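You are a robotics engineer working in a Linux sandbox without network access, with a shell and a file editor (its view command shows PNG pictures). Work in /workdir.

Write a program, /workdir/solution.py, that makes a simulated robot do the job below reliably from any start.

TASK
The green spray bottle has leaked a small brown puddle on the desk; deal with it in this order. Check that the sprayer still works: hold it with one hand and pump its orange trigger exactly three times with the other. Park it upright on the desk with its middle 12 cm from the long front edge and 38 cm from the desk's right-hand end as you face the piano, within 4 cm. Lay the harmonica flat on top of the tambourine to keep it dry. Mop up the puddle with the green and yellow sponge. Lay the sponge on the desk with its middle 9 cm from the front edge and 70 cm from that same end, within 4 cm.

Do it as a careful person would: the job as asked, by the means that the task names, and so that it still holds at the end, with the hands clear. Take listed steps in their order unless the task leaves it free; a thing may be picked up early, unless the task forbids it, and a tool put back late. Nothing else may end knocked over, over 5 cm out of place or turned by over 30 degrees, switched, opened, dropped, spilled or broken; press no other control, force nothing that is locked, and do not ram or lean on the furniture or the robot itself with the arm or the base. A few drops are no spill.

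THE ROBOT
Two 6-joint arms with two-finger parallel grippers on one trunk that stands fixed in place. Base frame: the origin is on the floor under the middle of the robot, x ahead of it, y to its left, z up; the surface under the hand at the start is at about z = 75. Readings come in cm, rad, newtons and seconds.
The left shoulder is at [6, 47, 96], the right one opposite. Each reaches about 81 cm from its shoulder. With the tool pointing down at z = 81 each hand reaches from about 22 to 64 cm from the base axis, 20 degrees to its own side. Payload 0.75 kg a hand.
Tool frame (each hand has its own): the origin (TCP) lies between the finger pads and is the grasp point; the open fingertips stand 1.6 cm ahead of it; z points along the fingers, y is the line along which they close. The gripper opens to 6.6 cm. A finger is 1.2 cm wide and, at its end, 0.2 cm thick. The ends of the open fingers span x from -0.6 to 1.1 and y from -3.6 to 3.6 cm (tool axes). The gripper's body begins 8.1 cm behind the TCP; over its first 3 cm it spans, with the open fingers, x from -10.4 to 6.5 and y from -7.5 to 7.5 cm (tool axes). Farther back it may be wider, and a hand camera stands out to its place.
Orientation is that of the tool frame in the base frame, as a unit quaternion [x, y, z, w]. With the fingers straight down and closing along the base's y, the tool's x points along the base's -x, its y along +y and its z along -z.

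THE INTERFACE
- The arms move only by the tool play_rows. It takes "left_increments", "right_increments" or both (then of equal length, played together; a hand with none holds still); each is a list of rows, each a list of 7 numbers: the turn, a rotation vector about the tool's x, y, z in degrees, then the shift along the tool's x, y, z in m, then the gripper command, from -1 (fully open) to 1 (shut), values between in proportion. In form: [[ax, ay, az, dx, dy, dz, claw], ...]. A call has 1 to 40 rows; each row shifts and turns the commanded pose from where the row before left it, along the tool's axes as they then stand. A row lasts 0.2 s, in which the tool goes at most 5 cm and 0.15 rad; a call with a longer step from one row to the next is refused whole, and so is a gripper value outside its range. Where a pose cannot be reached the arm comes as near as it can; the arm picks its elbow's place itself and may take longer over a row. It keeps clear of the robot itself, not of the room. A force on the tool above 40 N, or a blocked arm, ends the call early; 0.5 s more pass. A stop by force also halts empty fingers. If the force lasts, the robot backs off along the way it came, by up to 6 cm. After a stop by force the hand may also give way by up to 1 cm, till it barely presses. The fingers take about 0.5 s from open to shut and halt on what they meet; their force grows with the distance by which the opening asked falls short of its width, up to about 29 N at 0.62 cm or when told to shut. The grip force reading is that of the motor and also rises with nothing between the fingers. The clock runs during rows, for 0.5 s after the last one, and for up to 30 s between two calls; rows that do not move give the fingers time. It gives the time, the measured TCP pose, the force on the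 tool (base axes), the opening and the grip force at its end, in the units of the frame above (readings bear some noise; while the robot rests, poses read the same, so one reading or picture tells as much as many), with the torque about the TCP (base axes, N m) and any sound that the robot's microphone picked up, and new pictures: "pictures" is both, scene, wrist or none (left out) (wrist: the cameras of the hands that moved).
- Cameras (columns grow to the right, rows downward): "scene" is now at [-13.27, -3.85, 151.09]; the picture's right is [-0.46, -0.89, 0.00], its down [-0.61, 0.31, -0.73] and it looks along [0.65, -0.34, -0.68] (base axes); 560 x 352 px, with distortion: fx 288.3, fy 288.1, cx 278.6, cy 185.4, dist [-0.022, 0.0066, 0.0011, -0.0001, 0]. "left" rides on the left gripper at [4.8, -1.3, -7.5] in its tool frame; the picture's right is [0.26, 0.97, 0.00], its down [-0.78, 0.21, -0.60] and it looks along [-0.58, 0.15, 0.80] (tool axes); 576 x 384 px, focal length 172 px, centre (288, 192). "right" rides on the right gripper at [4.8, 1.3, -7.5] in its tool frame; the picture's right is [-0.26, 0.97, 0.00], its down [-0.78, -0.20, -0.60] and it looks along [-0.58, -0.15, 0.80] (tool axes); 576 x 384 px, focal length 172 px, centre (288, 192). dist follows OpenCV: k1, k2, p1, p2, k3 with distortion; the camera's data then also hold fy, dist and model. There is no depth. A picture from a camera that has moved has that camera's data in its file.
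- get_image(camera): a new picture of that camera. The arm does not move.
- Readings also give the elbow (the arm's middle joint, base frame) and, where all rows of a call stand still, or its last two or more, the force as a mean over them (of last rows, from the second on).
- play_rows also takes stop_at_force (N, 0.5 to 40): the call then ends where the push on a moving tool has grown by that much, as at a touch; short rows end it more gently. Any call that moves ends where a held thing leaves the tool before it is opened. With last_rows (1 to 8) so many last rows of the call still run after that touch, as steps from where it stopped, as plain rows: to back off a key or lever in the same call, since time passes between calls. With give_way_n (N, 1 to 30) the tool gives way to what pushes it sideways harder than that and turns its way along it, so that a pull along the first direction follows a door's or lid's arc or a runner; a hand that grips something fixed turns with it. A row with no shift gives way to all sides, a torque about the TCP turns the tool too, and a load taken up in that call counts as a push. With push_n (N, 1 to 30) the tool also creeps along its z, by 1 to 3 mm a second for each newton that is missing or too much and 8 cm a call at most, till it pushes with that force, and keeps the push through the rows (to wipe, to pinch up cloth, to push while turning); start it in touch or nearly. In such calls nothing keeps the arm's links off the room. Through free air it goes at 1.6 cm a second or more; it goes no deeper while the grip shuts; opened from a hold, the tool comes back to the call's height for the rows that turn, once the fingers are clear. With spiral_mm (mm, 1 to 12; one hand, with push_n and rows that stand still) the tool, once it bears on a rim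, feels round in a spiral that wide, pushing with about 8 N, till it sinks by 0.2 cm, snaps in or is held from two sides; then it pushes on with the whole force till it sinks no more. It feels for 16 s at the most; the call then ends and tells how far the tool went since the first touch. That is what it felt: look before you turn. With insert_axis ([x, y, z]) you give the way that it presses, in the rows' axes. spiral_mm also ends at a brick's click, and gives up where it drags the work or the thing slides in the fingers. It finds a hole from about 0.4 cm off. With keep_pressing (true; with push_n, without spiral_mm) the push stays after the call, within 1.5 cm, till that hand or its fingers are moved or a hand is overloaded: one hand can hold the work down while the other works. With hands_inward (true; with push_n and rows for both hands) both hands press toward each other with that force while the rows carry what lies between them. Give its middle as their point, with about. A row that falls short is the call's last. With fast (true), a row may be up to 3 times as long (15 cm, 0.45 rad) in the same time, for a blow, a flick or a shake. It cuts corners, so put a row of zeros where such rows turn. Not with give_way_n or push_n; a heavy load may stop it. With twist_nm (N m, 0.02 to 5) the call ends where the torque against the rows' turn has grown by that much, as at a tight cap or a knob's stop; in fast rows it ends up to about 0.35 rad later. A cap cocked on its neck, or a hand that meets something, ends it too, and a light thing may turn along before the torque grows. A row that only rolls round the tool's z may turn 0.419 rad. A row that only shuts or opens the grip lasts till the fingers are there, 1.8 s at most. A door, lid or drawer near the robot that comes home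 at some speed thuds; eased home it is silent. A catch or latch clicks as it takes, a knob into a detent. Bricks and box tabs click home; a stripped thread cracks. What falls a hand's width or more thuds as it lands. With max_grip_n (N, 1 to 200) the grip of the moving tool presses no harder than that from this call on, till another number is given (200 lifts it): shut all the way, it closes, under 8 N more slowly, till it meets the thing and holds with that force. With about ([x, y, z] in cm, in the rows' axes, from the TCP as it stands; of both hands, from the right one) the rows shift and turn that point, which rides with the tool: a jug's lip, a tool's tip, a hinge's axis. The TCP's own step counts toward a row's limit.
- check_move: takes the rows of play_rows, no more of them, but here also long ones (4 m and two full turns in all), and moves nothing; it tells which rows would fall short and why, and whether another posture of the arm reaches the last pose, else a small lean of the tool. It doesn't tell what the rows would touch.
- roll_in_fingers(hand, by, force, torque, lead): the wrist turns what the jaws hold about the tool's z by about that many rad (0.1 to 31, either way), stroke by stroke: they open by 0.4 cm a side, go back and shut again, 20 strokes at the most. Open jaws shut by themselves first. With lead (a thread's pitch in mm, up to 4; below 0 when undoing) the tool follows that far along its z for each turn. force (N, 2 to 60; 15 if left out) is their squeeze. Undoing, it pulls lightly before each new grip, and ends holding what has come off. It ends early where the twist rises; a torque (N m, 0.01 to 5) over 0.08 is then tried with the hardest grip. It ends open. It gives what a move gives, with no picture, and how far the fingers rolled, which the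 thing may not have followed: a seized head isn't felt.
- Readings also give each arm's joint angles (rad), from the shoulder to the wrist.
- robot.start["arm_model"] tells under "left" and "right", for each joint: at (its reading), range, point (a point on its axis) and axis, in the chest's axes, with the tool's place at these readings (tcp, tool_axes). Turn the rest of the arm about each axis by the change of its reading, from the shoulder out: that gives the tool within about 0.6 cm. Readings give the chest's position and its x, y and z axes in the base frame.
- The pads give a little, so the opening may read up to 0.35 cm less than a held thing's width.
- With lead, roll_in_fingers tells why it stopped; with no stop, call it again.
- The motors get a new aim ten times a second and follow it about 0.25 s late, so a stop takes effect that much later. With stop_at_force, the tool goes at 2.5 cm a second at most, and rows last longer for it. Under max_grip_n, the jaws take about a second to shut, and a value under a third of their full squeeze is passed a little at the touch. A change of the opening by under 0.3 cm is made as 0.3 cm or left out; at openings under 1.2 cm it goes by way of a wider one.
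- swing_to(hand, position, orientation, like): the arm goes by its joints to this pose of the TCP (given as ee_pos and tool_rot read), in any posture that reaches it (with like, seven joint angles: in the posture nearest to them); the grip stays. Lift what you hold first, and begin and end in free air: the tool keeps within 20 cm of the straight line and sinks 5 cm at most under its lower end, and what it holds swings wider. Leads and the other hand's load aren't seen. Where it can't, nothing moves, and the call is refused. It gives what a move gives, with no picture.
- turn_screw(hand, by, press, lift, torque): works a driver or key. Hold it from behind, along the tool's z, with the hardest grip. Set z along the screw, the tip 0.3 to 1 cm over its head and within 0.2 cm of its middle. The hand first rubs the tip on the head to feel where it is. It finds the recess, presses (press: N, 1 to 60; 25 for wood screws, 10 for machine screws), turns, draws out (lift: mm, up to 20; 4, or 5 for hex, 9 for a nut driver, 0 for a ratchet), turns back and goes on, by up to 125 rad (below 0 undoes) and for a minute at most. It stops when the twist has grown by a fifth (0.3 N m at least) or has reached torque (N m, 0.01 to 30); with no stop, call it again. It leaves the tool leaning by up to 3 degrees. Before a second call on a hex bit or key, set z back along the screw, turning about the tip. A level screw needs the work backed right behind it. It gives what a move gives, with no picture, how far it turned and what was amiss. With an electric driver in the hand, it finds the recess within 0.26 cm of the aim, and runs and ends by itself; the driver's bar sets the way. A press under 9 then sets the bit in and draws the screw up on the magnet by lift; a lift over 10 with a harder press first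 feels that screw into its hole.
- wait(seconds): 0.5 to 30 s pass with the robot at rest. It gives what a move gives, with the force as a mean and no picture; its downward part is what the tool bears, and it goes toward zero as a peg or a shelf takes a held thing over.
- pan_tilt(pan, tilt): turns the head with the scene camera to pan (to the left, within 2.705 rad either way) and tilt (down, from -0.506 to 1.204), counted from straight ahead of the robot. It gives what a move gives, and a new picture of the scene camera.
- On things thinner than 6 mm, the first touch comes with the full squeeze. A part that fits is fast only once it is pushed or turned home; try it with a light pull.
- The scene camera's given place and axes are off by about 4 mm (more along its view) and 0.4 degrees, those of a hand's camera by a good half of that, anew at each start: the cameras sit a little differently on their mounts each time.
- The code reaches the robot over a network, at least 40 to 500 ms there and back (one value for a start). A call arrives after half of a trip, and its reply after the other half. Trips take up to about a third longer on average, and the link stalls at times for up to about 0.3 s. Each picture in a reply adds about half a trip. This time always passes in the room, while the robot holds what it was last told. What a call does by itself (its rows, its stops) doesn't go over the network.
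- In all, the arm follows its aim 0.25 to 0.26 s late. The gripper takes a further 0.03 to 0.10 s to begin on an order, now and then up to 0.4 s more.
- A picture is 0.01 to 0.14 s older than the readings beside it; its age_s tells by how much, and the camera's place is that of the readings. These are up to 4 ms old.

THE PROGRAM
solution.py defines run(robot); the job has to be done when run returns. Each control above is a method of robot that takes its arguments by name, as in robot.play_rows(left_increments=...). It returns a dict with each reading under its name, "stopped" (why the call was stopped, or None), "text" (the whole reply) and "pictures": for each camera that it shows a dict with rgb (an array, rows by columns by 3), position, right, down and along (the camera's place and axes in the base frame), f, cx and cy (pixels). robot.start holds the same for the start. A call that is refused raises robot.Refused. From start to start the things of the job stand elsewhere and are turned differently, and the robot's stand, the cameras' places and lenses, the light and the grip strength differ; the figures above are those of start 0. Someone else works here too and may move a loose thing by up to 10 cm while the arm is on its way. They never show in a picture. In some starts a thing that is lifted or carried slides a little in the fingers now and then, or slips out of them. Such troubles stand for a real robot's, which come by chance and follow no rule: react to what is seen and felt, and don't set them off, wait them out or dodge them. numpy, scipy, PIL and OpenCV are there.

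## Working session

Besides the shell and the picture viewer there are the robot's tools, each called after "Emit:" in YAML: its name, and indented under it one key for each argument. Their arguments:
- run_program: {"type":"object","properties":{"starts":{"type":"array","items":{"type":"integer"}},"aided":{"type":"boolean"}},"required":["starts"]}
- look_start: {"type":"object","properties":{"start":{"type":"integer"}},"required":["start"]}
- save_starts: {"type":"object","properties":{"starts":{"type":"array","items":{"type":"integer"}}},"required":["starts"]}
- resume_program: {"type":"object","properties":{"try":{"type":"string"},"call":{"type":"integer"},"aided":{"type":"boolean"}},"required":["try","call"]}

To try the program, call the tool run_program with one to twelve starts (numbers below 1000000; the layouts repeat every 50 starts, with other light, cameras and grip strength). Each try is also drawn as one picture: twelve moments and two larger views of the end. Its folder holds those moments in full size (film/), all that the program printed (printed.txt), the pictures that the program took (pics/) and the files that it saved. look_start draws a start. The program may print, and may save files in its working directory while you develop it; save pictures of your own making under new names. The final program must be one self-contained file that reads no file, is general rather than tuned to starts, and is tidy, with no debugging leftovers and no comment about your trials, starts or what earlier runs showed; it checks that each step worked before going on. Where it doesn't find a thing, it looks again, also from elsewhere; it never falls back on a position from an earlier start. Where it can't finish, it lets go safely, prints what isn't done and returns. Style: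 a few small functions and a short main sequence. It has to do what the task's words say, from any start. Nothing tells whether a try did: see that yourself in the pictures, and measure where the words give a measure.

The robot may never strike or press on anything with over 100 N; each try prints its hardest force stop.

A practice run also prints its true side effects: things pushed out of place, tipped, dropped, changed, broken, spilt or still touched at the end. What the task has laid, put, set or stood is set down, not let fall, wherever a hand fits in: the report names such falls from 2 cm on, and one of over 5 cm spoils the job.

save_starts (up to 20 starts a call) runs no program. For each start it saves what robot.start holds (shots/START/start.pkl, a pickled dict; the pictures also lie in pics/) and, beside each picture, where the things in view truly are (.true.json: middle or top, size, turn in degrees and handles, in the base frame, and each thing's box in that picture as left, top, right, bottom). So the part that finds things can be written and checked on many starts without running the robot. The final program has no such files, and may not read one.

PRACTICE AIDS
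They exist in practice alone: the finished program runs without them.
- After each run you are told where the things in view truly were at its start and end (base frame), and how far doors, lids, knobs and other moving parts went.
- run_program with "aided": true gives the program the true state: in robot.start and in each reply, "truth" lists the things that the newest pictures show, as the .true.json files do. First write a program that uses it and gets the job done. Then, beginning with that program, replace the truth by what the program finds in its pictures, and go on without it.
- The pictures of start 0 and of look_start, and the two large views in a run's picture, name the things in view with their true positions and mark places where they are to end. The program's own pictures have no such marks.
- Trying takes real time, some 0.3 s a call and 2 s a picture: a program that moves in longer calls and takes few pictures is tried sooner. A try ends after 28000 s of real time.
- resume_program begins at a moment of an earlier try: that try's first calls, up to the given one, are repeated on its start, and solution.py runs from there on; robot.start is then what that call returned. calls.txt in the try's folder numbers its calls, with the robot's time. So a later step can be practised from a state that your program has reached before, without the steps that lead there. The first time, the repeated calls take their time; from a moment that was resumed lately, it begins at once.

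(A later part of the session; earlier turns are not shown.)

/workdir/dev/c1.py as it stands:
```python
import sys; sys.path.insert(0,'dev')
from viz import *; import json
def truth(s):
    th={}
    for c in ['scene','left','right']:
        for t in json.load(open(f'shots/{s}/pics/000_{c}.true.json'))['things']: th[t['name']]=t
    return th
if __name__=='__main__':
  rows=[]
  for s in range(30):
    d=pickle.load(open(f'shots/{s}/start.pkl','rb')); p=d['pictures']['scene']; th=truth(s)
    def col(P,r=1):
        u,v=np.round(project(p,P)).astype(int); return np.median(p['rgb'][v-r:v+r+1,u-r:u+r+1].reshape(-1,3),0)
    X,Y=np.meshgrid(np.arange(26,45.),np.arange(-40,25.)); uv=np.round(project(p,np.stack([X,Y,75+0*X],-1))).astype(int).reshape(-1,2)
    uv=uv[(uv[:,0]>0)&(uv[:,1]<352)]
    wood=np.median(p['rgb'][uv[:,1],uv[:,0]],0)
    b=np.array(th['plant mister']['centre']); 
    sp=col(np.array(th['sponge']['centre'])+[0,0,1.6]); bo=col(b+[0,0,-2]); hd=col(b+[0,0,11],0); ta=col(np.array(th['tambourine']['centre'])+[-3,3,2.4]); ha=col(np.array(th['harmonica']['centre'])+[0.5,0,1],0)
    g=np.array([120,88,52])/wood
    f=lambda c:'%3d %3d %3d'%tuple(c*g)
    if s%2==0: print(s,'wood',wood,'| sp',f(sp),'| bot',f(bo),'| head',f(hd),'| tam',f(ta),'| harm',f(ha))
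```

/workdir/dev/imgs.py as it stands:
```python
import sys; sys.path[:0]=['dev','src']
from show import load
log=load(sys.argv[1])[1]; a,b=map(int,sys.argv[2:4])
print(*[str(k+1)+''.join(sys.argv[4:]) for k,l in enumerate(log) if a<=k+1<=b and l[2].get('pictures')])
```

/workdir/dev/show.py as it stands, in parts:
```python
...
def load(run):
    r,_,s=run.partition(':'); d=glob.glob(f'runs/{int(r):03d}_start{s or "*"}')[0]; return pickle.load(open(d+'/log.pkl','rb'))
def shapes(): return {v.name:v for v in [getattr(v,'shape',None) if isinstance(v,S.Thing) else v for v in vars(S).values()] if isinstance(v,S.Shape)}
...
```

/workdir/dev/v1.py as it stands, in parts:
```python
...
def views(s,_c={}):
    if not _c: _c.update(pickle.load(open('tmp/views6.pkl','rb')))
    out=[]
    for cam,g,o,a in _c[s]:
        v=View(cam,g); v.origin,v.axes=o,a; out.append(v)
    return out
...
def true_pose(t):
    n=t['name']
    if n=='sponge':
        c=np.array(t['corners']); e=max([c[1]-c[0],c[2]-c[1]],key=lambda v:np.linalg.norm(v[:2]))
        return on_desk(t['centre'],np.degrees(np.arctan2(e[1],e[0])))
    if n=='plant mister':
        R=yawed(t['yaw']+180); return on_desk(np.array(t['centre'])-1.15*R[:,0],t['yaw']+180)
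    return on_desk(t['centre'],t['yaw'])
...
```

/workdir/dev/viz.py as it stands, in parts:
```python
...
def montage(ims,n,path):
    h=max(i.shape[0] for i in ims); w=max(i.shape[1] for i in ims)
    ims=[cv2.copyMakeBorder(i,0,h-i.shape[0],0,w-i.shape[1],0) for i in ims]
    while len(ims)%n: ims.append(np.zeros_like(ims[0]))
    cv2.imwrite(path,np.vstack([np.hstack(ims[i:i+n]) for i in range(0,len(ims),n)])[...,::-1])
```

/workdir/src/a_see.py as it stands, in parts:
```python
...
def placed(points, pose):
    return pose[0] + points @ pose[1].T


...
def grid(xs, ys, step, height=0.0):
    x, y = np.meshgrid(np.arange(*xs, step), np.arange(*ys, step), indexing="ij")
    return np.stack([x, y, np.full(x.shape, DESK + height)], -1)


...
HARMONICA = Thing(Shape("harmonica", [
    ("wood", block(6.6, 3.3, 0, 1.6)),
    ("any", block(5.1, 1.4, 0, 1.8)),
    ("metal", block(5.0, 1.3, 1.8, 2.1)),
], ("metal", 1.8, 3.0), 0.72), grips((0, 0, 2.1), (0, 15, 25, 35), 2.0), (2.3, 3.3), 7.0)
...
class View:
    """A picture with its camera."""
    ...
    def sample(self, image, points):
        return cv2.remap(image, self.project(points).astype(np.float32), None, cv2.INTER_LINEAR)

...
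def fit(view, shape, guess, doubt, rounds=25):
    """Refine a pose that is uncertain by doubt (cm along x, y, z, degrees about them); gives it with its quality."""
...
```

```bash
cd /workdir && cat > dev/s5.py <<'E'
import sys; sys.path[:0]=['dev','src']
import numpy as np, a_see as S
from show import load, shapes
np.set_printoptions(precision=2,suppress=True)
for run in sys.argv[1:]:
    st,log,fits=load(run); n={}
    for f in fits:
        cam=log[f[0]][1].get('camera')
        if cam in('left','right') and f[1] in('sponge','harmonica','spray bottle') and f[2][2]<(97 if f[1]!='spray bottle' else 112) and abs(f[5][0][0][2]-75)<1e-6 and n.setdefault(f[1],0)<3:
            n[f[1]]+=1
            v=S.View(log[f[0]][2]['pictures'][cam],f[4]); v.origin,v.axes=f[2],f[3]
            p,q=S.fit(v,shapes()[f[1]],f[5][0],(.4,.4,.5,0,0,2))
            p2,q2=S.fit(v,shapes()[f[1]],f[5][0],(.4,.4,.5,2,2,2))
            print(run,f[0]+1,f[1][:6],'q%.2f'%f[5][1],p[0]-f[5][0][0],'%.2f'%q,'|',p2[0]-f[5][0][0],S.Rotation.from_matrix(p2[1]@p[1].T).as_rotvec(degrees=True).round(1),'%.2f'%q2)
E
OMP_NUM_THREADS=1 python dev/s5.py 17 19:1 19:2 19:3; grep -E 'fit .* harmonica|reg|TROUBLE' runs/019_start2/notes.txt | sed -n '4,10p' | cut -c1-120; python dev/show.py r19:2 83z 85 r19:1 $(grep -m2 -E 'fit .* harmonica' runs/019_start1/notes.txt | tail -1 | cut -d' ' -f4)
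```

```text
17 12 spray  q0.33 [ 0.16  0.14 -1.03] 0.46 | [-0.3   0.31 -0.79] [0.6 1.  0.4] 0.48
17 14 spray  q0.31 [ 0.19  0.11 -0.91] 0.44 | [-0.19  0.32 -0.8 ] [ 0.6  0.8 -0.1] 0.48
17 69 harmon q0.81 [ 0.23 -0.12  1.47] 0.72 | [ 0.18 -0.13  1.48] [ 1.6  0.9 -0.5] 0.72
17 71 harmon q0.77 [ 0.23 -0.42  1.09] 0.69 | [ 0.2  -0.43  1.1 ] [ 0.7  1.  -0.1] 0.69
17 73 harmon q0.75 [ 0.16 -0.34  0.78] 0.67 | [ 0.11 -0.32  0.78] [ 0.   1.2 -0.3] 0.67
17 103 sponge q0.96 [-0.03 -0.03 -0.14] 0.98 | [-0.03 -0.03 -0.16] [-0.4  0.1  0.3] 0.98
17 105 sponge q0.97 [-0.02 -0.03 -0.08] 0.98 | [-0.01 -0.05 -0.09] [-0.5  0.   0.1] 0.98
17 107 sponge q0.98 [-0.   -0.03 -0.06] 0.98 | [ 0.01 -0.05 -0.07] [-0.6 -0.2 -0.1] 0.98
19:1 12 spray  q0.55 [ 0.07 -0.03 -0.43] 0.59 | [-0.22 -0.17 -0.47] [-0.4  0.7  0.3] 0.59
19:1 14 spray  q0.54 [ 0.06 -0.03 -0.42] 0.60 | [-0.52 -0.25 -0.45] [-0.6  1.5  0.1] 0.60
19:1 16 spray  q0.55 [ 0.06 -0.02 -0.31] 0.59 | [-0.47 -0.14 -0.42] [-0.3  1.4 -0.3] 0.60
19:1 81 harmon q0.82 [ 0.08 -0.21  1.77] 0.70 | [ 0.07 -0.25  1.77] [-1.6 -0.2  0.2] 0.70
19:1 83 harmon q0.74 [ 0.09 -0.28  1.84] 0.59 | [ 0.01 -0.19  1.89] [-4.  1.  0.] 0.59
19:1 85 harmon q0.73 [ 0.09 -0.35  1.62] 0.59 | [ 0.06 -0.29  1.64] [-3.8  0.9  0.3] 0.59
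19:1 156 sponge q1.00 [ 0.13 -0.17  0.57] 0.98 | [ 0.12 -0.16  0.54] [0.4 0.4 0.1] 0.98
19:1 158 sponge q1.00 [ 0.22 -0.3   0.58] 0.99 | [ 0.19 -0.29  0.56] [0.6 0.9 0.3] 0.98
19:1 160 sponge q1.00 [ 0.23 -0.34  0.57] 0.98 | [ 0.21 -0.34  0.57] [ 0.6  0.8 -0. ] 0.99
19:2 11 spray  q0.62 [ 0.01 -0.01 -0.45] 0.67 | [ 0.08 -0.68 -0.33] [-1.7 -0.2  0.2] 0.69
19:2 13 spray  q0.49 [ 0.01 -0.03 -0.27] 0.52 | [ 0.12 -0.94 -0.2 ] [-2.4 -0.3 -0.1] 0.57
19:2 15 spray  q0.38 [-0.01 -0.04 -0.23] 0.40 | [-0.56 -0.03 -0.3 ] [ 0.   1.5 -0.2] 0.40
19:2 85 harmon q0.48 [-1.94 -1.22  6.26] 0.61 | [-1.31 -1.21  5.37] [-8.9 -1.8 -7.2] 0.60
19:2 92 harmon q0.48 [-0.72 -1.98  7.03] 0.66 | [-0.72 -2.09  6.85] [-3.9 -1.9  1.2] 0.67
19:2 99 harmon q0.47 [-0.77 -1.88  7.08] 0.64 | [-0.7  -1.94  6.81] [-5.5 -2.5  0.1] 0.66
19:3 11 spray  q0.59 [ 0.02 -0.01 -0.61] 0.69 | [-0.35  0.14 -0.67] [ 0.4  1.  -0.3] 0.71
19:3 13 spray  q0.49 [-0.06 -0.11 -0.95] 0.65 | [-0.16 -0.46 -0.84] [-1.   0.3 -0.2] 0.65
19:3 15 spray  q0.50 [-0.02 -0.13 -0.88] 0.65 | [ 0.02 -0.54 -0.77] [-1.2 -0.1  0. ] 0.64
19:3 139 harmon q0.65 [0.05 0.29 0.83] 0.62 | [0.06 0.28 0.9 ] [ 1.1 -0.3 -0.1] 0.61
19:3 141 harmon q0.63 [ 0.01 -0.58  2.99] 0.47 | [0.21 0.81 4.54] [-11.8   3.6   1.2] 0.46
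19:3 143 harmon q0.62 [-0.03 -0.18  1.75] 0.49 | [-0.04 -0.    1.79] [-4.8  1.4  0.4] 0.50
[83 182s] fit 83 harmonica [41.02  4.82 75.  ] [-90.   0.   0.] q 0.91
[85 196s] reg [-1.03  0.25 -0.65] [-0.84 -0.7   0.22] 0.80
[85 196s] fit 85 harmonica [42.39  4.63 75.  ] [-105.    0.    0.] q 0.48
[85 196s] TROUBLE the harmonica has moved
[90 212s] fit 90 harmonica [41.    4.83 75.  ] [90.  0.  0.] q 0.91
[92 226s] reg [ 0.18 -0.05 -0.01] [-0.02  0.53  0.33] 0.83
[92 226s] fit 92 harmonica [41.3   4.77 75.  ] [91.  0.  0.] q 0.48
```

View /workdir/tmp/a.png

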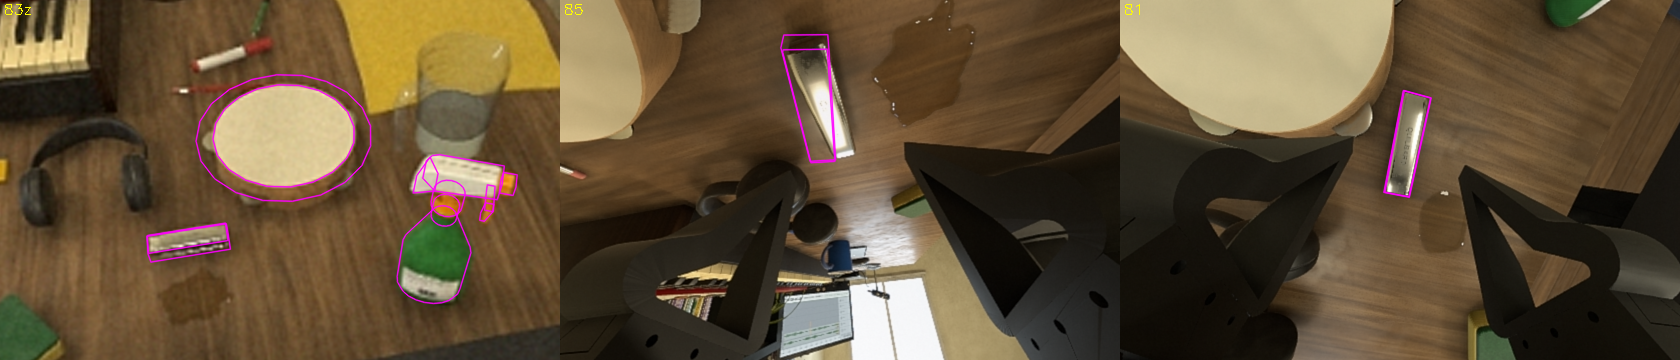

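```bash
cd /workdir && cat > dev/h1.py <<'E'
import sys; sys.path[:0]=['dev','src']
import numpy as np, cv2, a_see as S
from show import load, shapes
from viz import montage
def cases(runs):
    for run in runs:
        st,log,fits=load(run); last=None; seen=set()
        for f in fits:
            if f[1]!='harmonica': continue
            cam=log[f[0]][1].get('camera')
            if cam is None: last=f[5][0]; n=0; continue
            if f[2][2]<100 and f[0] not in seen and n in (0,2) and len(seen)<3:
                seen.add(f[0]); v=S.View(log[f[0]][2]['pictures'][cam],f[4]); v.origin,v.axes=f[2],f[3]
                yield run,f[0]+1,v,last,f[5]
            n+=1
if __name__=='__main__':
    ims=[]
    for run,k,v,last,out in cases(sys.argv[1:]):
        g=S.grid((-8,8),(-4.5,4.5),0.06,2.0); g[...,2]-=75; pts=S.placed(g,last)
        a=np.clip(v.sample(v.rgb,pts),0,255).astype(np.uint8); b=(np.dstack([v.sample(v.scores[c],pts) for c in('wood','metal','metal')])*127+127).astype(np.uint8)
        im=np.vstack([a,b]).copy(); cv2.putText(im,f'{run} {k}',(2,12),0,.45,(255,255,0)); ims.append(im)
    montage(ims,len(ims),'tmp/a.png')
E
python dev/h1.py 17 19:1 19:2 19:3
```

```text
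(no output)
```

View /workdir/tmp/a.png

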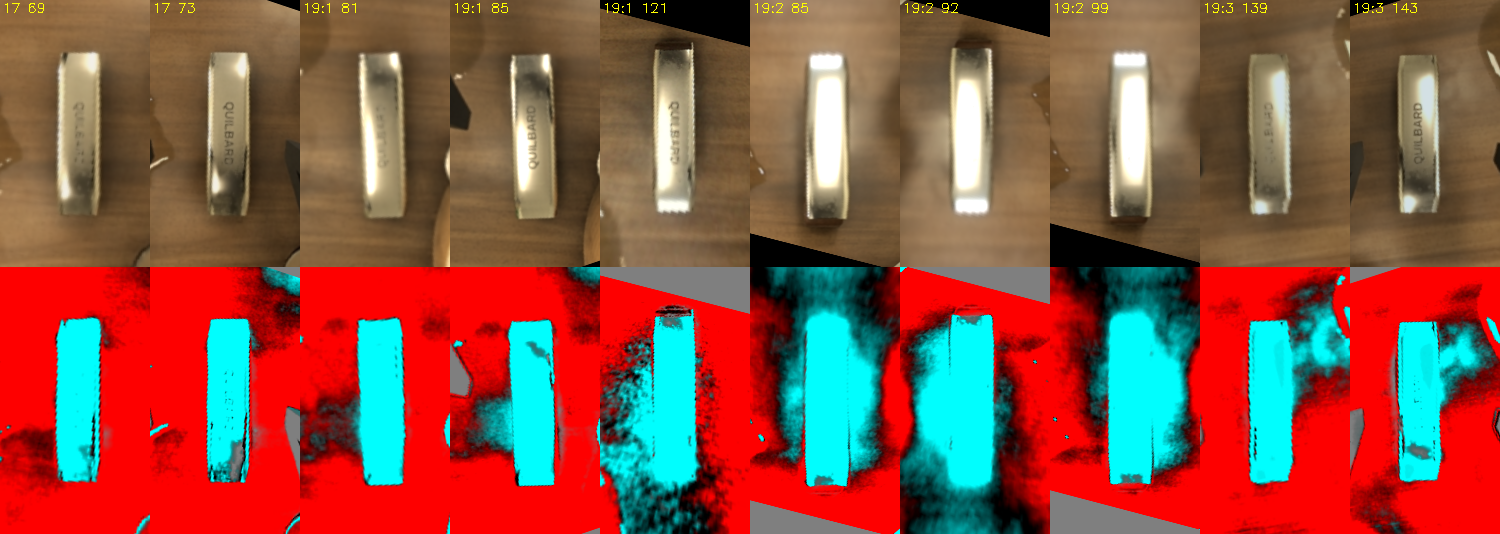

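```bash
cd /workdir && cat > dev/h2.py <<'E'
import sys; sys.path[:0]=['dev','src']
from h1 import *
import v1
ims=[]
cs=[(run,k,v,last) for run,k,v,last,out in cases(['17','19:1','19:2','19:3'])][::2]
for s in (2,5,7,9,11):
    v=v1.views(s)[0]; cs.append(('sc',s,v,S.fit(v,S.HARMONICA.shape,v1.true_pose(v1.truth(s)['harmonica']),(1,1,0,0,0,4))[0]))
for run,k,v,last in cs:
    g=S.grid((-8,8),(-4.5,4.5),0.06,2.0); g[...,2]-=75; pts=S.placed(g,last)
    c=v.sample(v.rgb,pts); R,G,B=c.transpose(2,0,1)
    t=((R-G)-0.6*(G-B)); 
    inside=(np.abs(g[...,0])<4)&(np.abs(g[...,1])<0.6); ring=(np.abs(g[...,0])<5)&(np.abs(g[...,1])>2.2)&(np.abs(g[...,1])<3.5)
    print(run,k,'in',np.percentile(t[inside],[5,50,95]).round(),'out',np.percentile(t[ring],[5,50,95]).round())
    im=np.vstack([np.clip(c,0,255).astype(np.uint8),np.dstack([np.clip(127+t*15,0,255).astype(np.uint8)]*3)]); ims.append(im)
montage(ims,len(ims),'tmp/a.png')
E
python dev/h2.py
```

```text
17 69 in [-7. -5. -2.] out [ 7. 11. 14.]
19:1 81 in [-8. -5. -3.] out [ 6.  9. 11.]
19:1 121 in [-14.  -7.  -4.] out [ 4.  7. 11.]
19:2 92 in [-9. -6.  1.] out [ 4.  9. 13.]
19:3 139 in [-21.  -7.  -4.] out [ 4.  7. 10.]
sc 2 in [-13.  -8.  -5.] out [ 5.  8. 11.]
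sc 5 in [-11.  -9.  -5.] out [ 4.  8. 11.]
sc 7 in [-11.  -7.  -3.] out [ 3.  8. 12.]
sc 9 in [-10.  -9.  -7.] out [ 5.  8. 11.]
sc 11 in [-10.  -8.  -6.] out [ 5.  7. 11.]
```

View /workdir/tmp/a.png

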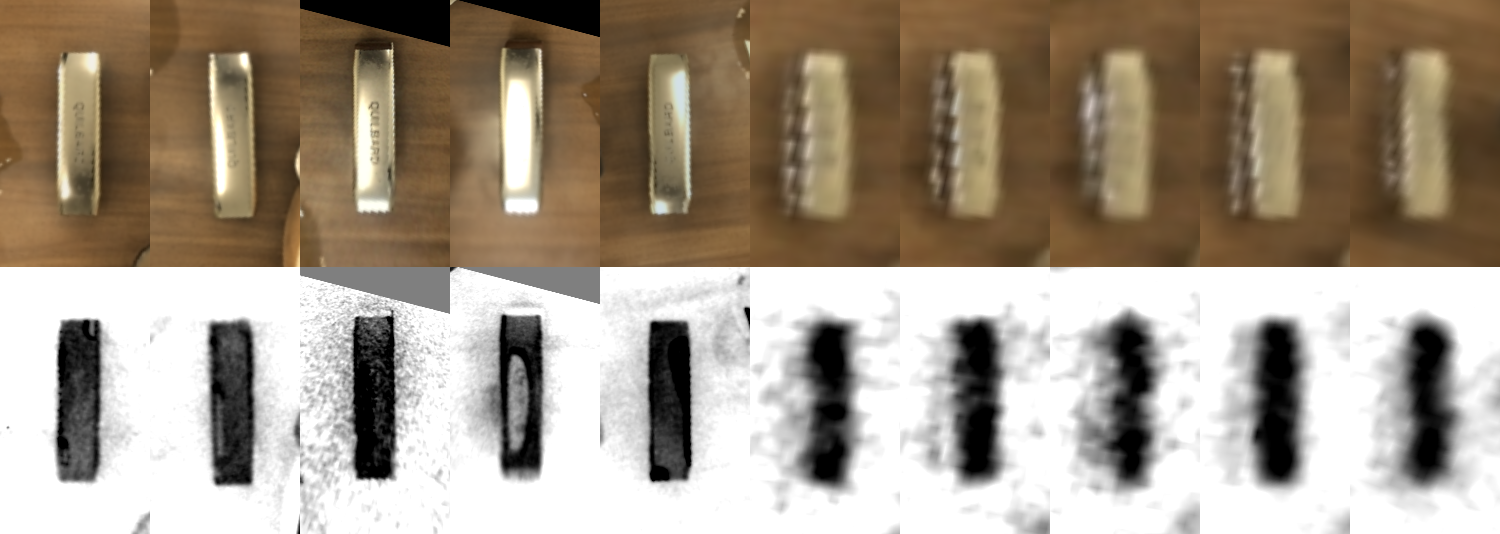

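```bash
cd /workdir && grep -E 'plan|fit .* harmonica|TROUBLE|click|fit .* spray bottle' runs/019_start3/notes.txt | cut -c1-170 | sed -n '1,34p' | grep -v -E 'fit (1[135]|7[0-9]) '; python dev/show.py r19:3 $(python dev/imgs.py 19:3 25 50 z | tr ' ' '\n' | tail -n 2) 163z
```

```text
[4 18s] fit 4 spray bottle [43.55 -7.26 75.  ] [-62.   0.   0.] q 0.39
[7 25s] fit 7 spray bottle [43.61 -7.26 75.  ] [-63.   0.   0.] q 0.39
[8 28s] fit 8 spray bottle [43.58 -7.26 75.  ] [-62.   0.   0.] q 0.39
[8 28s] fit 8 spray bottle [43.58 -7.26 75.  ] [-62.   0.   0.] q 0.39
[8 28s] plan right slack 4.18 grip [ 0.3  0.  20.7] z [-0.87  0.   -0.5 ] camhigh 0.87 goal [ 32.5 -11.5  75. ] [-105.    0.    0.]
[33 84s] fit 33 spray bottle [ 33.48 -13.4   78.82] [-106.    0.    4.] q 0.20
[52 103s] TROUBLE the sprayer did not click
[74 160s] plan right slack 2.66 grip [ 0.3  0.  20.7] z [-0.5   0.   -0.87] camhigh 0.50 goal [ 32.5 -11.5  75. ] [-105.    0.    0.]
[81 177s] fit 81 spray bottle [44.15 -8.78 75.  ] [-65.   0.   0.] q 0.49
[96 212s] fit 96 spray bottle [ 33.53 -13.65  78.52] [-106.    1.    3.] q 0.25
[106 222s] SOUND click
[108 228s] SOUND click
[110 237s] SOUND click
[116 264s] plan right slack 7.11 grip [ 0.3  0.  20.7] z [-0.5   0.   -0.87] camhigh 0.50 goal [ 35.16 -20.67  75.  ] [-105.    0.    0.]
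[135 296s] fit 135 spray bottle [ 34.35 -21.11  75.  ] [-101.    0.    0.] q 0.53
[135 296s] fit 135 spray bottle [ 34.35 -21.11  75.  ] [-101.    0.    0.] q 0.53
[136 302s] fit 136 spray bottle [ 34.31 -21.1   75.  ] [-101.    0.    0.] q 0.53
[136 302s] fit 136 harmonica [47.8  10.16 75.  ] [82.  0.  0.] q 0.91
[136 302s] plan right slack -inf
[136 302s] plan left slack 2.45 grip [2.  0.  2.1] z [-0.42  0.   -0.91] camhigh 0.42 goal [39.   -6.25 75.  ] [90.  0.  0.]
[139 320s] fit 139 harmonica [48.08 10.34 75.  ] [82.  0.  0.] q 0.65
[141 323s] fit 141 harmonica [48.12 10.3  75.  ] [82.  0.  0.] q 0.63
[143 324s] fit 143 harmonica [48.11 10.17 75.  ] [82.  0.  0.] q 0.62
[163 361s] fit 163 spray bottle [ 34.33 -21.11  75.  ] [-101.    0.    0.] q 0.52
[163 361s] fit 163 harmonica [38.8  -5.99 75.  ] [-91.   0.   0.] q 0.90
[163 361s] plan right slack -2.58 grip [2.  0.  2.1] z [-0.26  0.   -0.97] camhigh 0.26 goal [62.34 -6.34 79.8 ] [-105.    0.    0.]
[163 361s] TROUBLE the harmonica cannot be carried there
```

View /workdir/tmp/a.png

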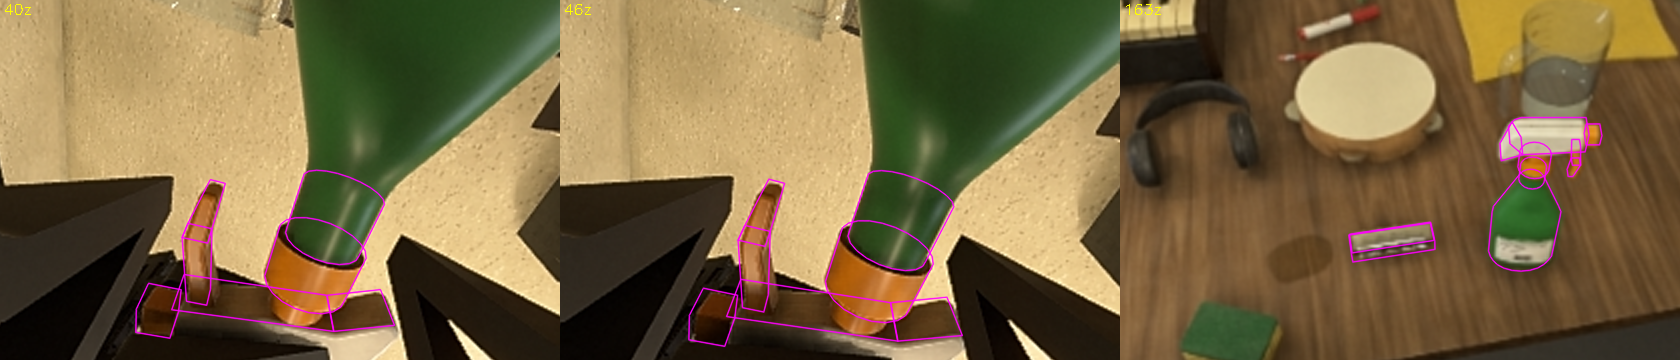

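```bash
cd /workdir && ls && wc -l src/* && cat mk.sh && cat src/a_see.py
```

```text
dev
mk.sh
pics
runs
shots
solution.py
src
start0
tmp
  375 src/a_see.py
  380 src/b_arm.py
  165 src/c_job.py
  920 total
#!/bin/sh
cd /workdir; cat src/a_see.py src/b_arm.py src/c_job.py "$@" > solution.py; python -c "import solution"
"""Test the sprayer, park it, lay the harmonica on the tambourine, mop up the puddle, lay the sponge down.

Lengths are in cm and in the base frame. A pose is a pair (position, rotation matrix).
"""
from collections import namedtuple
from contextlib import suppress

import cv2
import numpy as np
from scipy import ndimage
from scipy.spatial import cKDTree
from scipy.spatial.transform import Rotation

DESK = 75.0
UP = np.array([0.0, 0.0, 1.0])


class Trouble(Exception):
    """Something is not as it should be; the step is begun anew."""


def require(condition, complaint):
    if not condition:
        raise Trouble(complaint)


# ---------------------------------------------------------------- geometry

def turn(degrees):
    return Rotation.from_rotvec(np.array(degrees, float), degrees=True).as_matrix()


def yawed(degrees):
    return turn(UP * degrees)


def heading(pose):
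    return np.degrees(np.arctan2(pose[1][1, 0], pose[1][0, 0]))


def chain(a, b):
    return a[0] + a[1] @ b[0], a[1] @ b[1]


def inverse(pose):
    return -pose[1].T @ pose[0], pose[1].T


def placed(points, pose):
    return pose[0] + points @ pose[1].T


def shifted(pose, by):
    return pose[0] + by, pose[1]


def on_desk(xy, yaw=0.0, height=0.0):
    return np.array([xy[0], xy[1], DESK + height]), yawed(yaw)


def apart(a, b):
    return np.linalg.norm(np.asarray(a)[..., :2] - np.asarray(b)[..., :2], axis=-1)


def grid(xs, ys, step, height=0.0):
    x, y = np.meshgrid(np.arange(*xs, step), np.arange(*ys, step), indexing="ij")
    return np.stack([x, y, np.full(x.shape, DESK + height)], -1)


LEVEL, DOWN = turn([0, 90, 0]), turn([0, 180, 0])


# ---------------------------------------------------------------- the things

# Parts are convex and of one colour. A search begins at patches of the colour of mark, its height and its size.
Shape = namedtuple("Shape", "name parts mark least")
# Grips are poses of the tool in the thing's frame; widths is the range of the opening that holds it.
Thing = namedtuple("Thing", "shape grips widths lift")


def rings(*levels):
    angles = np.linspace(0, 2 * np.pi, 20, endpoint=False)
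    return np.array([(a * np.cos(t), b * np.sin(t), z) for a, b, z in levels for t in angles])


def slab(half_width, *profile):
    return np.array([(x, y, z) for x, z in profile for y in (-half_width, half_width)])


def block(half_length, half_width, low, high):
    return slab(half_width, *[(x, z) for x in (-half_length, half_length) for z in (low, high)])


def vertices(shape):
    return np.vstack([points for _, points in shape.parts])


def grips(point, leans, inset=0.0):
    """Grips from above that close across a thing, leaning along it; a leaning hand takes it nearer to that end."""
    return [(np.add(point, [inset * np.sign(lean), 0, 0]), turn([0, lean, 0]) @ yawed(flip) @ DOWN)
            for lean in sorted({*leans, *np.negative(leans)}) for flip in (0, 180)]


def corner_grips(half_length, half_width, height, depth):
    """Grips across each corner of a block, with the fingers' ends going depth into it along the corner's middle."""
    finger = slab(0, (-0.6, 1.6), (1.1, 1.6), (-0.6, -0.5), (1.1, -0.5))
    corners = [(np.array([x * half_length, y * half_width, 0]), yawed(np.degrees(np.arctan2(-y, -x))))
               for x in (-1, 1) for y in (-1, 1)]
    return [chain(corner, (point + [depth - max(finger @ rot[0]), 0, 0], rot))
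            for corner in corners for point, rot in grips((0, 0, height), (0, 15, 30)) if rot[0, 2] > -0.3]


NECK = rings((1.37, 1.37, 14.5), (1.37, 1.37, 16.5))
COLLAR = rings((1.63, 1.63, 16.5), (1.63, 1.63, 18.5))
TRIGGER_AND_NOZZLE = [slab(0.5, (3.55, 20.1), (4.33, 20.1), (4.76, 17.3), (3.9, 17.3)),
                      slab(0.5, (3.9, 17.3), (4.76, 17.3), (4.22, 15.5), (3.72, 15.5)),
                      slab(0.8, (4.75, 20.7), (6.1, 20.7), (6.1, 22.0), (4.75, 22.0))]
BOTTLE = Thing(Shape("spray bottle", [
    ("leaf", rings((3.5, 2.3, 0), (3.9, 2.6, 1), (3.9, 2.6, 8.8), (1.4, 1.4, 14.5))),
    ("leaf", NECK),
    *[("orange", part) for part in (COLLAR, *TRIGGER_AND_NOZZLE)],
    ("white", slab(1.2, (-1.5, 19.7), (-2.9, 21.3), (-2.4, 22.2), (-1.7, 22.5), (4.7, 22.5), (4.7, 20.1))),
    ("white", slab(1.2, (-3.6, 18.8), (-1.5, 19.7), (-2.6, 21.9))),
], ("leaf", 6.0, 5.0), 0.25), grips((0.3, 0, 20.7), (0, 15, 30, 45, 60)), (1.8, 2.8), 3.5)
SPRAYER = Shape("sprayer", [
    ("green", NECK),
    *[("warm", part) for part in (COLLAR, *TRIGGER_AND_NOZZLE)],
    ("warm", slab(1.1, (4.75, 20.1), (-1.45, 19.65))),
    ("warm", slab(1.1, (-3.6, 18.75), (-1.45, 19.65))),
], None, 0.5)
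# The sponge is as wide as the open hand, so it is taken by a corner.
SPONGE = Thing(Shape("sponge", [
    ("yellow", np.vstack([block(4.75, 2.75, 0.1, 2.4), block(4.25, 3.25, 0.1, 2.4)])),
    ("moss", np.vstack([block(4.72, 2.7, 2.4, 3.1), block(4.2, 3.22, 2.4, 3.1)])),
], ("moss", 3.0, 5.0), 0.6), corner_grips(4.75, 3.25, 2.6, 2.7), (0.15, 3.0), 3.0)
HARMONICA = Thing(Shape("harmonica", [
    ("wood", block(6.6, 3.3, 0, 1.6)),
    ("any", block(5.1, 1.4, 0, 1.8)),
    ("metal", block(5.0, 1.3, 1.8, 2.1)),
], ("metal", 1.8, 3.0), 0.72), grips((0, 0, 2.1), (0, 15, 25, 35), 2.0), (2.3, 3.3), 7.0)
DRUM_HEIGHT = 4.8
TAMBOURINE = Shape("tambourine", [
    ("dull", rings((12, 12, DRUM_HEIGHT - 0.1))),
    ("skin", rings((9.7, 9.7, DRUM_HEIGHT))),
], ("skin", DRUM_HEIGHT, 14.0), 0.5)


# ---------------------------------------------------------------- seeing

WOOD = np.array([120.0, 88.0, 52.0])    # pictures are balanced so that the desk has this colour
WEIGHT = {"orange": 3.0, "wood": 0.7, "green": 0.4, "any": 0.0}
GRAIN = (22, 66), (-58, 50), 0.4


def ramp(x, zero, one):
    return np.clip((x - zero) / (one - zero), 0, 1)


def colour_scores(rgb):
    """How well each pixel suits each colour, from -1 to 1; 0 where a dark finger may hide it."""
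    red, green, blue = np.log(rgb).transpose(2, 0, 1)
    warm, cool, light = red - green, blue - green, rgb.max(axis=2)
    dark = ramp(light, 70, 50) * ramp(warm, -0.25, -0.1) * ramp(cool, -0.65, -0.45)
    verdant = ramp(warm, 0.05, -0.15) * ramp(cool, 0.0, -0.2) * ramp(light, 15, 30)
    pale = ramp(warm, 0.24, 0.18) * ramp(warm, -0.2, -0.05) * ramp(cool, -0.46, -0.36)
    skin = pale * ramp(light, 90, 130)
    suits = {
        "wood": ramp(warm, 0.17, 0.25) * ramp(cool, -0.33, -0.43) * ramp(cool, -1.25, -1.05) * ramp(light, 35, 55),
        "leaf": verdant * (0.5 + 0.5 * ramp(cool, -0.6, -0.75)),
        "moss": verdant * ramp(cool, -0.95, -0.75),
        "green": verdant,
        "warm": ramp(warm, 0.13, 0.23),
        "orange": ramp(warm, 0.25, 0.35) * ramp(cool, -0.85, -1.15),
        "yellow": ramp(warm, 0.3, 0.24) * ramp(warm, -0.2, -0.05) * ramp(cool, -0.35, -0.48),
        "white": pale * ramp(light, 80, 110) * (0.5 + 0.5 * ramp(cool, -0.28, -0.2)),
        "metal": pale * ramp(light, 50, 80),
        "skin": skin,
        "dull": 1 - skin,
        "any": 0.5,
    }
    return {colour: ((2 * suit - 1) * (1 - dark)).astype(np.float32) for colour, suit in suits.items()}


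class View:
    """A picture with its camera."""

    def __init__(self, picture, gain=None):
        self.camera = picture
        self.origin = np.array(picture["position"], float)
        self.axes = np.array([picture["right"], picture["down"], picture["along"]], float)
        rgb = cv2.GaussianBlur(np.asarray(picture["rgb"], np.float32), (0, 0), 0.6) + 1
        if gain is None:
            desk = self.sample(rgb, grid((26, 46), (-40, 30), 0.5)).reshape(-1, 3)
            gain = WOOD / np.median(desk[desk[:, 0] > 1.6 * desk[:, 2]], axis=0)
        self.gain, self.rgb = gain, (rgb * gain).astype(np.float32)
        self.scores = colour_scores(self.rgb)

    def project(self, points):
        x, y, z = np.moveaxis((points - self.origin) @ self.axes.T, -1, 0)
        x, y = x / np.maximum(z, 0.5), y / np.maximum(z, 0.5)
        lens = self.camera
        if "dist" in lens:
            k1, k2, p1, p2, k3 = lens["dist"]
            r = np.minimum(x * x + y * y, 4)
            radial = 1 + r * (k1 + r * (k2 + r * k3))
            x, y = (x * radial + 2 * p1 * x * y + p2 * (r + 2 * x * x),
                    y * radial + 2 * p2 * x * y + p1 * (r + 2 * y * y))
        return np.stack([lens["f"] * x + lens["cx"], lens.get("fy", lens["f"]) * y + lens["cy"]], -1) - 0.5

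    def sample(self, image, points):
        return cv2.remap(image, self.project(points).astype(np.float32), None, cv2.INTER_LINEAR)

    def bare(self, points):
        return self.sample(self.scores["wood"], points) > 0

    def overlook(self, points, colour):
        """Take nothing within the outline of these points to be of that colour."""
        mask = np.zeros(self.rgb.shape[:2], np.uint8)
        cv2.fillConvexPoly(mask, cv2.convexHull(self.project(points).astype(np.int32)), 1)
        self.scores[colour][cv2.dilate(mask, np.ones((7, 7))) > 0] = -1


def matcher(view, shape, near, margin):
    """A function that draws the shape at a pose close to near, and gives its pixels' summed score and their area."""
    corners, colours = vertices(shape), [colour for colour, _ in shape.parts]
    cuts = np.cumsum([len(points) for _, points in shape.parts])[:-1]
    middles = np.array([points.mean(axis=0) for _, points in shape.parts])
    reach = view.project(placed(corners, near)[:, None] + block(margin, margin, -margin, margin)).reshape(-1, 2)
    low = np.clip(reach.min(axis=0), 0, view.rgb.shape[1::-1])
    size = np.clip(reach.max(axis=0), 0, view.rgb.shape[1::-1]) - low + 1
    zoom = np.clip(260 / size.max(), 0.7, 5)
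    width, height = (size * zoom + 1).astype(int).tolist()
    names = sorted(set(colours))
    layers = [cv2.warpAffine(view.scores[name], np.column_stack([np.eye(2), -low]) * zoom, (width, height))
              for name in names]
    weights = np.array([WEIGHT.get(name, 1.0) for name in names]) / zoom ** 2

    def match(pose):
        outlines = np.split(((view.project(placed(corners, pose)) - low) * zoom * 16).astype(np.int32), cuts)
        canvas = np.zeros((height, width), np.uint8)
        for k in np.argsort(-np.linalg.norm(placed(middles, pose) - view.origin, axis=1)):
            cv2.fillConvexPoly(canvas, cv2.convexHull(outlines[k]), names.index(colours[k]) + 1, shift=4)
        masks = [cv2.compare(canvas, k + 1, cv2.CMP_EQ) for k in range(len(names))]
        areas = weights * [cv2.countNonZero(mask) for mask in masks]
        return areas @ [cv2.mean(layer, mask)[0] for layer, mask in zip(layers, masks)], areas.sum() + 1
    return match


def minimise(cost, size, rounds):
    """An evolution strategy; the unknowns are scaled to be about one."""
    random = np.random.default_rng(0)
    mean, spread = np.zeros(size), np.eye(size)
    for _ in range(rounds):
        tries = random.multivariate_normal(mean, spread, 36)
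        best = tries[np.argsort([cost(t) for t in tries])[:9]]
        spread = 0.55 * spread + 0.45 * (best - mean).T @ (best - mean) / len(best)
        mean = best.mean(axis=0)
    return mean


def fit(view, shape, guess, doubt, rounds=25):
    """Refine a pose that is uncertain by doubt (cm along x, y, z, degrees about them); gives it with its quality."""
    doubt = np.array(doubt, float)
    free = np.flatnonzero(doubt)
    match = matcher(view, shape, guess, 1 + 1.5 * doubt[:3].max())
    pivot = guess[1] @ vertices(shape).mean(axis=0)
    area = match(guess)[1]

    def pose_of(x):
        change = np.zeros(6)
        change[free] = x * doubt[free]
        rot = turn(change[3:])
        return guess[0] + change[:3] + pivot - rot @ pivot, rot @ guess[1]
    pose = pose_of(minimise(lambda x: 0.002 * x @ x - match(pose_of(x))[0] / area, len(free), rounds))
    return pose, np.divide(*match(pose))


def best_fit(view, shape, spots, height=0.0):
    """The best upright pose of a shape, in any turn, near any of the spots; with its quality."""
    def best_of(guesses):
        return max((fit(view, shape, guess, (1, 1, 0, 0, 0, 15), 6) for guess in guesses), key=lambda f: f[1])[0]
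    rough = []
    for spot in spots:
        match = matcher(view, shape, on_desk(spot, 0, height), 5)
        rough.append(max((np.divide(*match(on_desk(spot, yaw, height))), yaw, *spot[:2]) for yaw in range(0, 360, 20)))
    spot = best_of(on_desk(xy, yaw, height) for _, yaw, *xy in sorted(rough)[-8:])[0]
    pose = best_of(on_desk(spot, yaw, height) for yaw in range(0, 360, 24))
    return fit(view, shape, pose, (0.7, 0.7, 0, 0, 0, 8), 14)


def search(view, shape):
    """The best pose of a shape anywhere on the near part of the desk, with its quality."""
    colour, height, size = shape.mark
    spots = grid((14, 62 + size), (-56, 56), 0.5, height)
    score = ndimage.uniform_filter(view.sample(view.scores[colour], spots), int(2 * size))
    score -= 0.5 * ndimage.uniform_filter(score, int(6 * size))
    peaks = sorted(np.argwhere(score == ndimage.maximum_filter(score, 11)), key=lambda peak: -score[tuple(peak)])
    return best_fit(view, shape, [spots[i, j] for i, j in peaks[:25]])


def border(view, lines, least, blur):
    """The first point on lines over the desk (steps of 0.25 cm, line by line) where its colour ends, or None."""
    shade = ndimage.uniform_filter(view.sample(np.log(view.rgb), lines), (blur, 8, 1))
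    change = np.median(np.abs(shade[8:] - shade[:-8]).max(axis=-1), axis=1)
    steps = np.flatnonzero(change > least)
    return lines[steps[0] + 9, 0] if len(steps) else None


def stains(view, spots):
    """Which of the spots (a grid of 0.25 cm) lie in a patch that is darker and browner than the desk around it."""
    red, _, blue = view.sample(np.log(view.rgb), spots).transpose(2, 0, 1)
    bare = view.bare(spots)

    def excess(shade):
        coarse = np.where(bare, shade, np.median(shade[bare]))[::4, ::4].astype(np.float32)
        usual = cv2.resize(ndimage.median_filter(coarse, 17), shade.shape[::-1])
        return cv2.GaussianBlur(shade - usual, (0, 0), 1)
    return ndimage.binary_opening(bare & (excess(red - blue) > 0.11) & (excess(blue) < -0.18), np.ones((3, 3)))


def grain(view, blur):
    """The desk's wood grain seen from above, and where it shows."""
    spots, step = grid(*GRAIN), GRAIN[2]
    shows = cv2.erode((view.sample(view.scores["wood"], spots) > 0.5).astype(np.float32), np.ones((3, 3)))
    shade = sum(view.sample(np.log(view.rgb[..., 1]), spots + [0, dy, 0]) for dy in (-step / 3, 0, step / 3)) / 3
    fine, coarse = (cv2.GaussianBlur(shade * shows, (0, 0), s) / (cv2.GaussianBlur(shows, (0, 0), s) + 1e-3)
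                    for s in (blur, 4 * blur))
    return (np.clip(fine - coarse, -0.1, 0.1) * shows).astype(np.float32), shows


def register(view, scene, pivot):
    """The shift, and the turn about pivot, that lay a hand camera's wood grain on the head camera's; and how well."""
    spots = grid(*GRAIN)
    close = np.linalg.norm(spots - view.origin, axis=-1) < 2.2 * (view.origin[2] - DESK)
    error = np.zeros(6)
    for blur, doubt in ((2.5, [0.7, 0.7, 0.5, 3, 3, 3]), (1.0, [0.4, 0.4, 0.3, 1, 1, 1])):
        (wanted, shown), (seen, shows) = grain(scene, blur), grain(view, blur)
        use = close & (shows > 0)
        if use.sum() < 500:
            return error[:3], np.eye(3), 0.0
        rays, seen = spots[use][::2] - view.origin, seen[use][::2]

        def agreement(change):
            rot = turn(change[3:])
            origin, turned = pivot + change[:3] + rot @ (view.origin - pivot), rays @ rot.T
            hits = origin + turned * (DESK - origin[2]) / turned[:, 2:]
            cells = ((hits - spots[0, 0])[None, :, 1::-1] / GRAIN[2]).astype(np.float32)
            there, weight = (cv2.remap(image, cells, None, cv2.INTER_LINEAR)[0] for image in (wanted, shown))
            return there @ seen / np.sqrt((there @ there) * (weight * seen @ seen) + 1e-6)

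        def cost(x):
            change = error + x * doubt
            return 0.003 * np.sum((change / [1, 1, 0.6, 4, 4, 4]) ** 2) - agreement(change)
        error = error + minimise(cost, 6, 22) * doubt
    return error[:3], turn(error[3:]), agreement(error)


def lens_error(view, tool):
    """How far a hand camera lies from its given place (tool axes), by the open fingertips; and how clear they are."""
    window = np.stack(np.meshgrid(*[np.arange(-28, 28.1, 0.25)] * 2), -1)
    patch = window[64:-64, 64:-64]
    across, aside, clarity = 0.05 * np.eye(3), np.zeros(3), 1.0
    for side in (-1, 1):
        corner = np.array([0.85, 3.3 * side, 1.6])
        tip, end, ridge = view.project(placed(corner + [[0, 0, 0], [-1, 0, 0], [0.25, 0.75 * side, -1]], tool))
        light = cv2.remap(view.rgb.max(axis=2), (tip + window).astype(np.float32), None, cv2.INTER_LINEAR)
        wedge = (patch @ np.linalg.inv([end - tip, ridge - tip]) >= 0).all(axis=-1)
        template = ((np.linalg.norm(patch, axis=-1) < 12) * (2.0 * wedge - 1)).astype(np.float32)
        _, score, _, cell = cv2.minMaxLoc(cv2.matchTemplate(ramp(light, 90, 55), template, cv2.TM_CCORR))
        pixel = tip + np.array(cell) / 4 - 15.5 - [view.camera["cx"], view.camera["cy"]]
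        ray = tool[1].T @ view.axes.T @ [*pixel, view.camera["f"]]
        off_ray = np.eye(3) - np.outer(ray, ray) / (ray @ ray)
        across, aside = across + off_ray, aside + off_ray @ (corner - tool[1].T @ (view.origin - tool[0]))
        clarity = min(clarity, score / (template > 0).sum())
    return np.linalg.solve(across, aside), clarity
```

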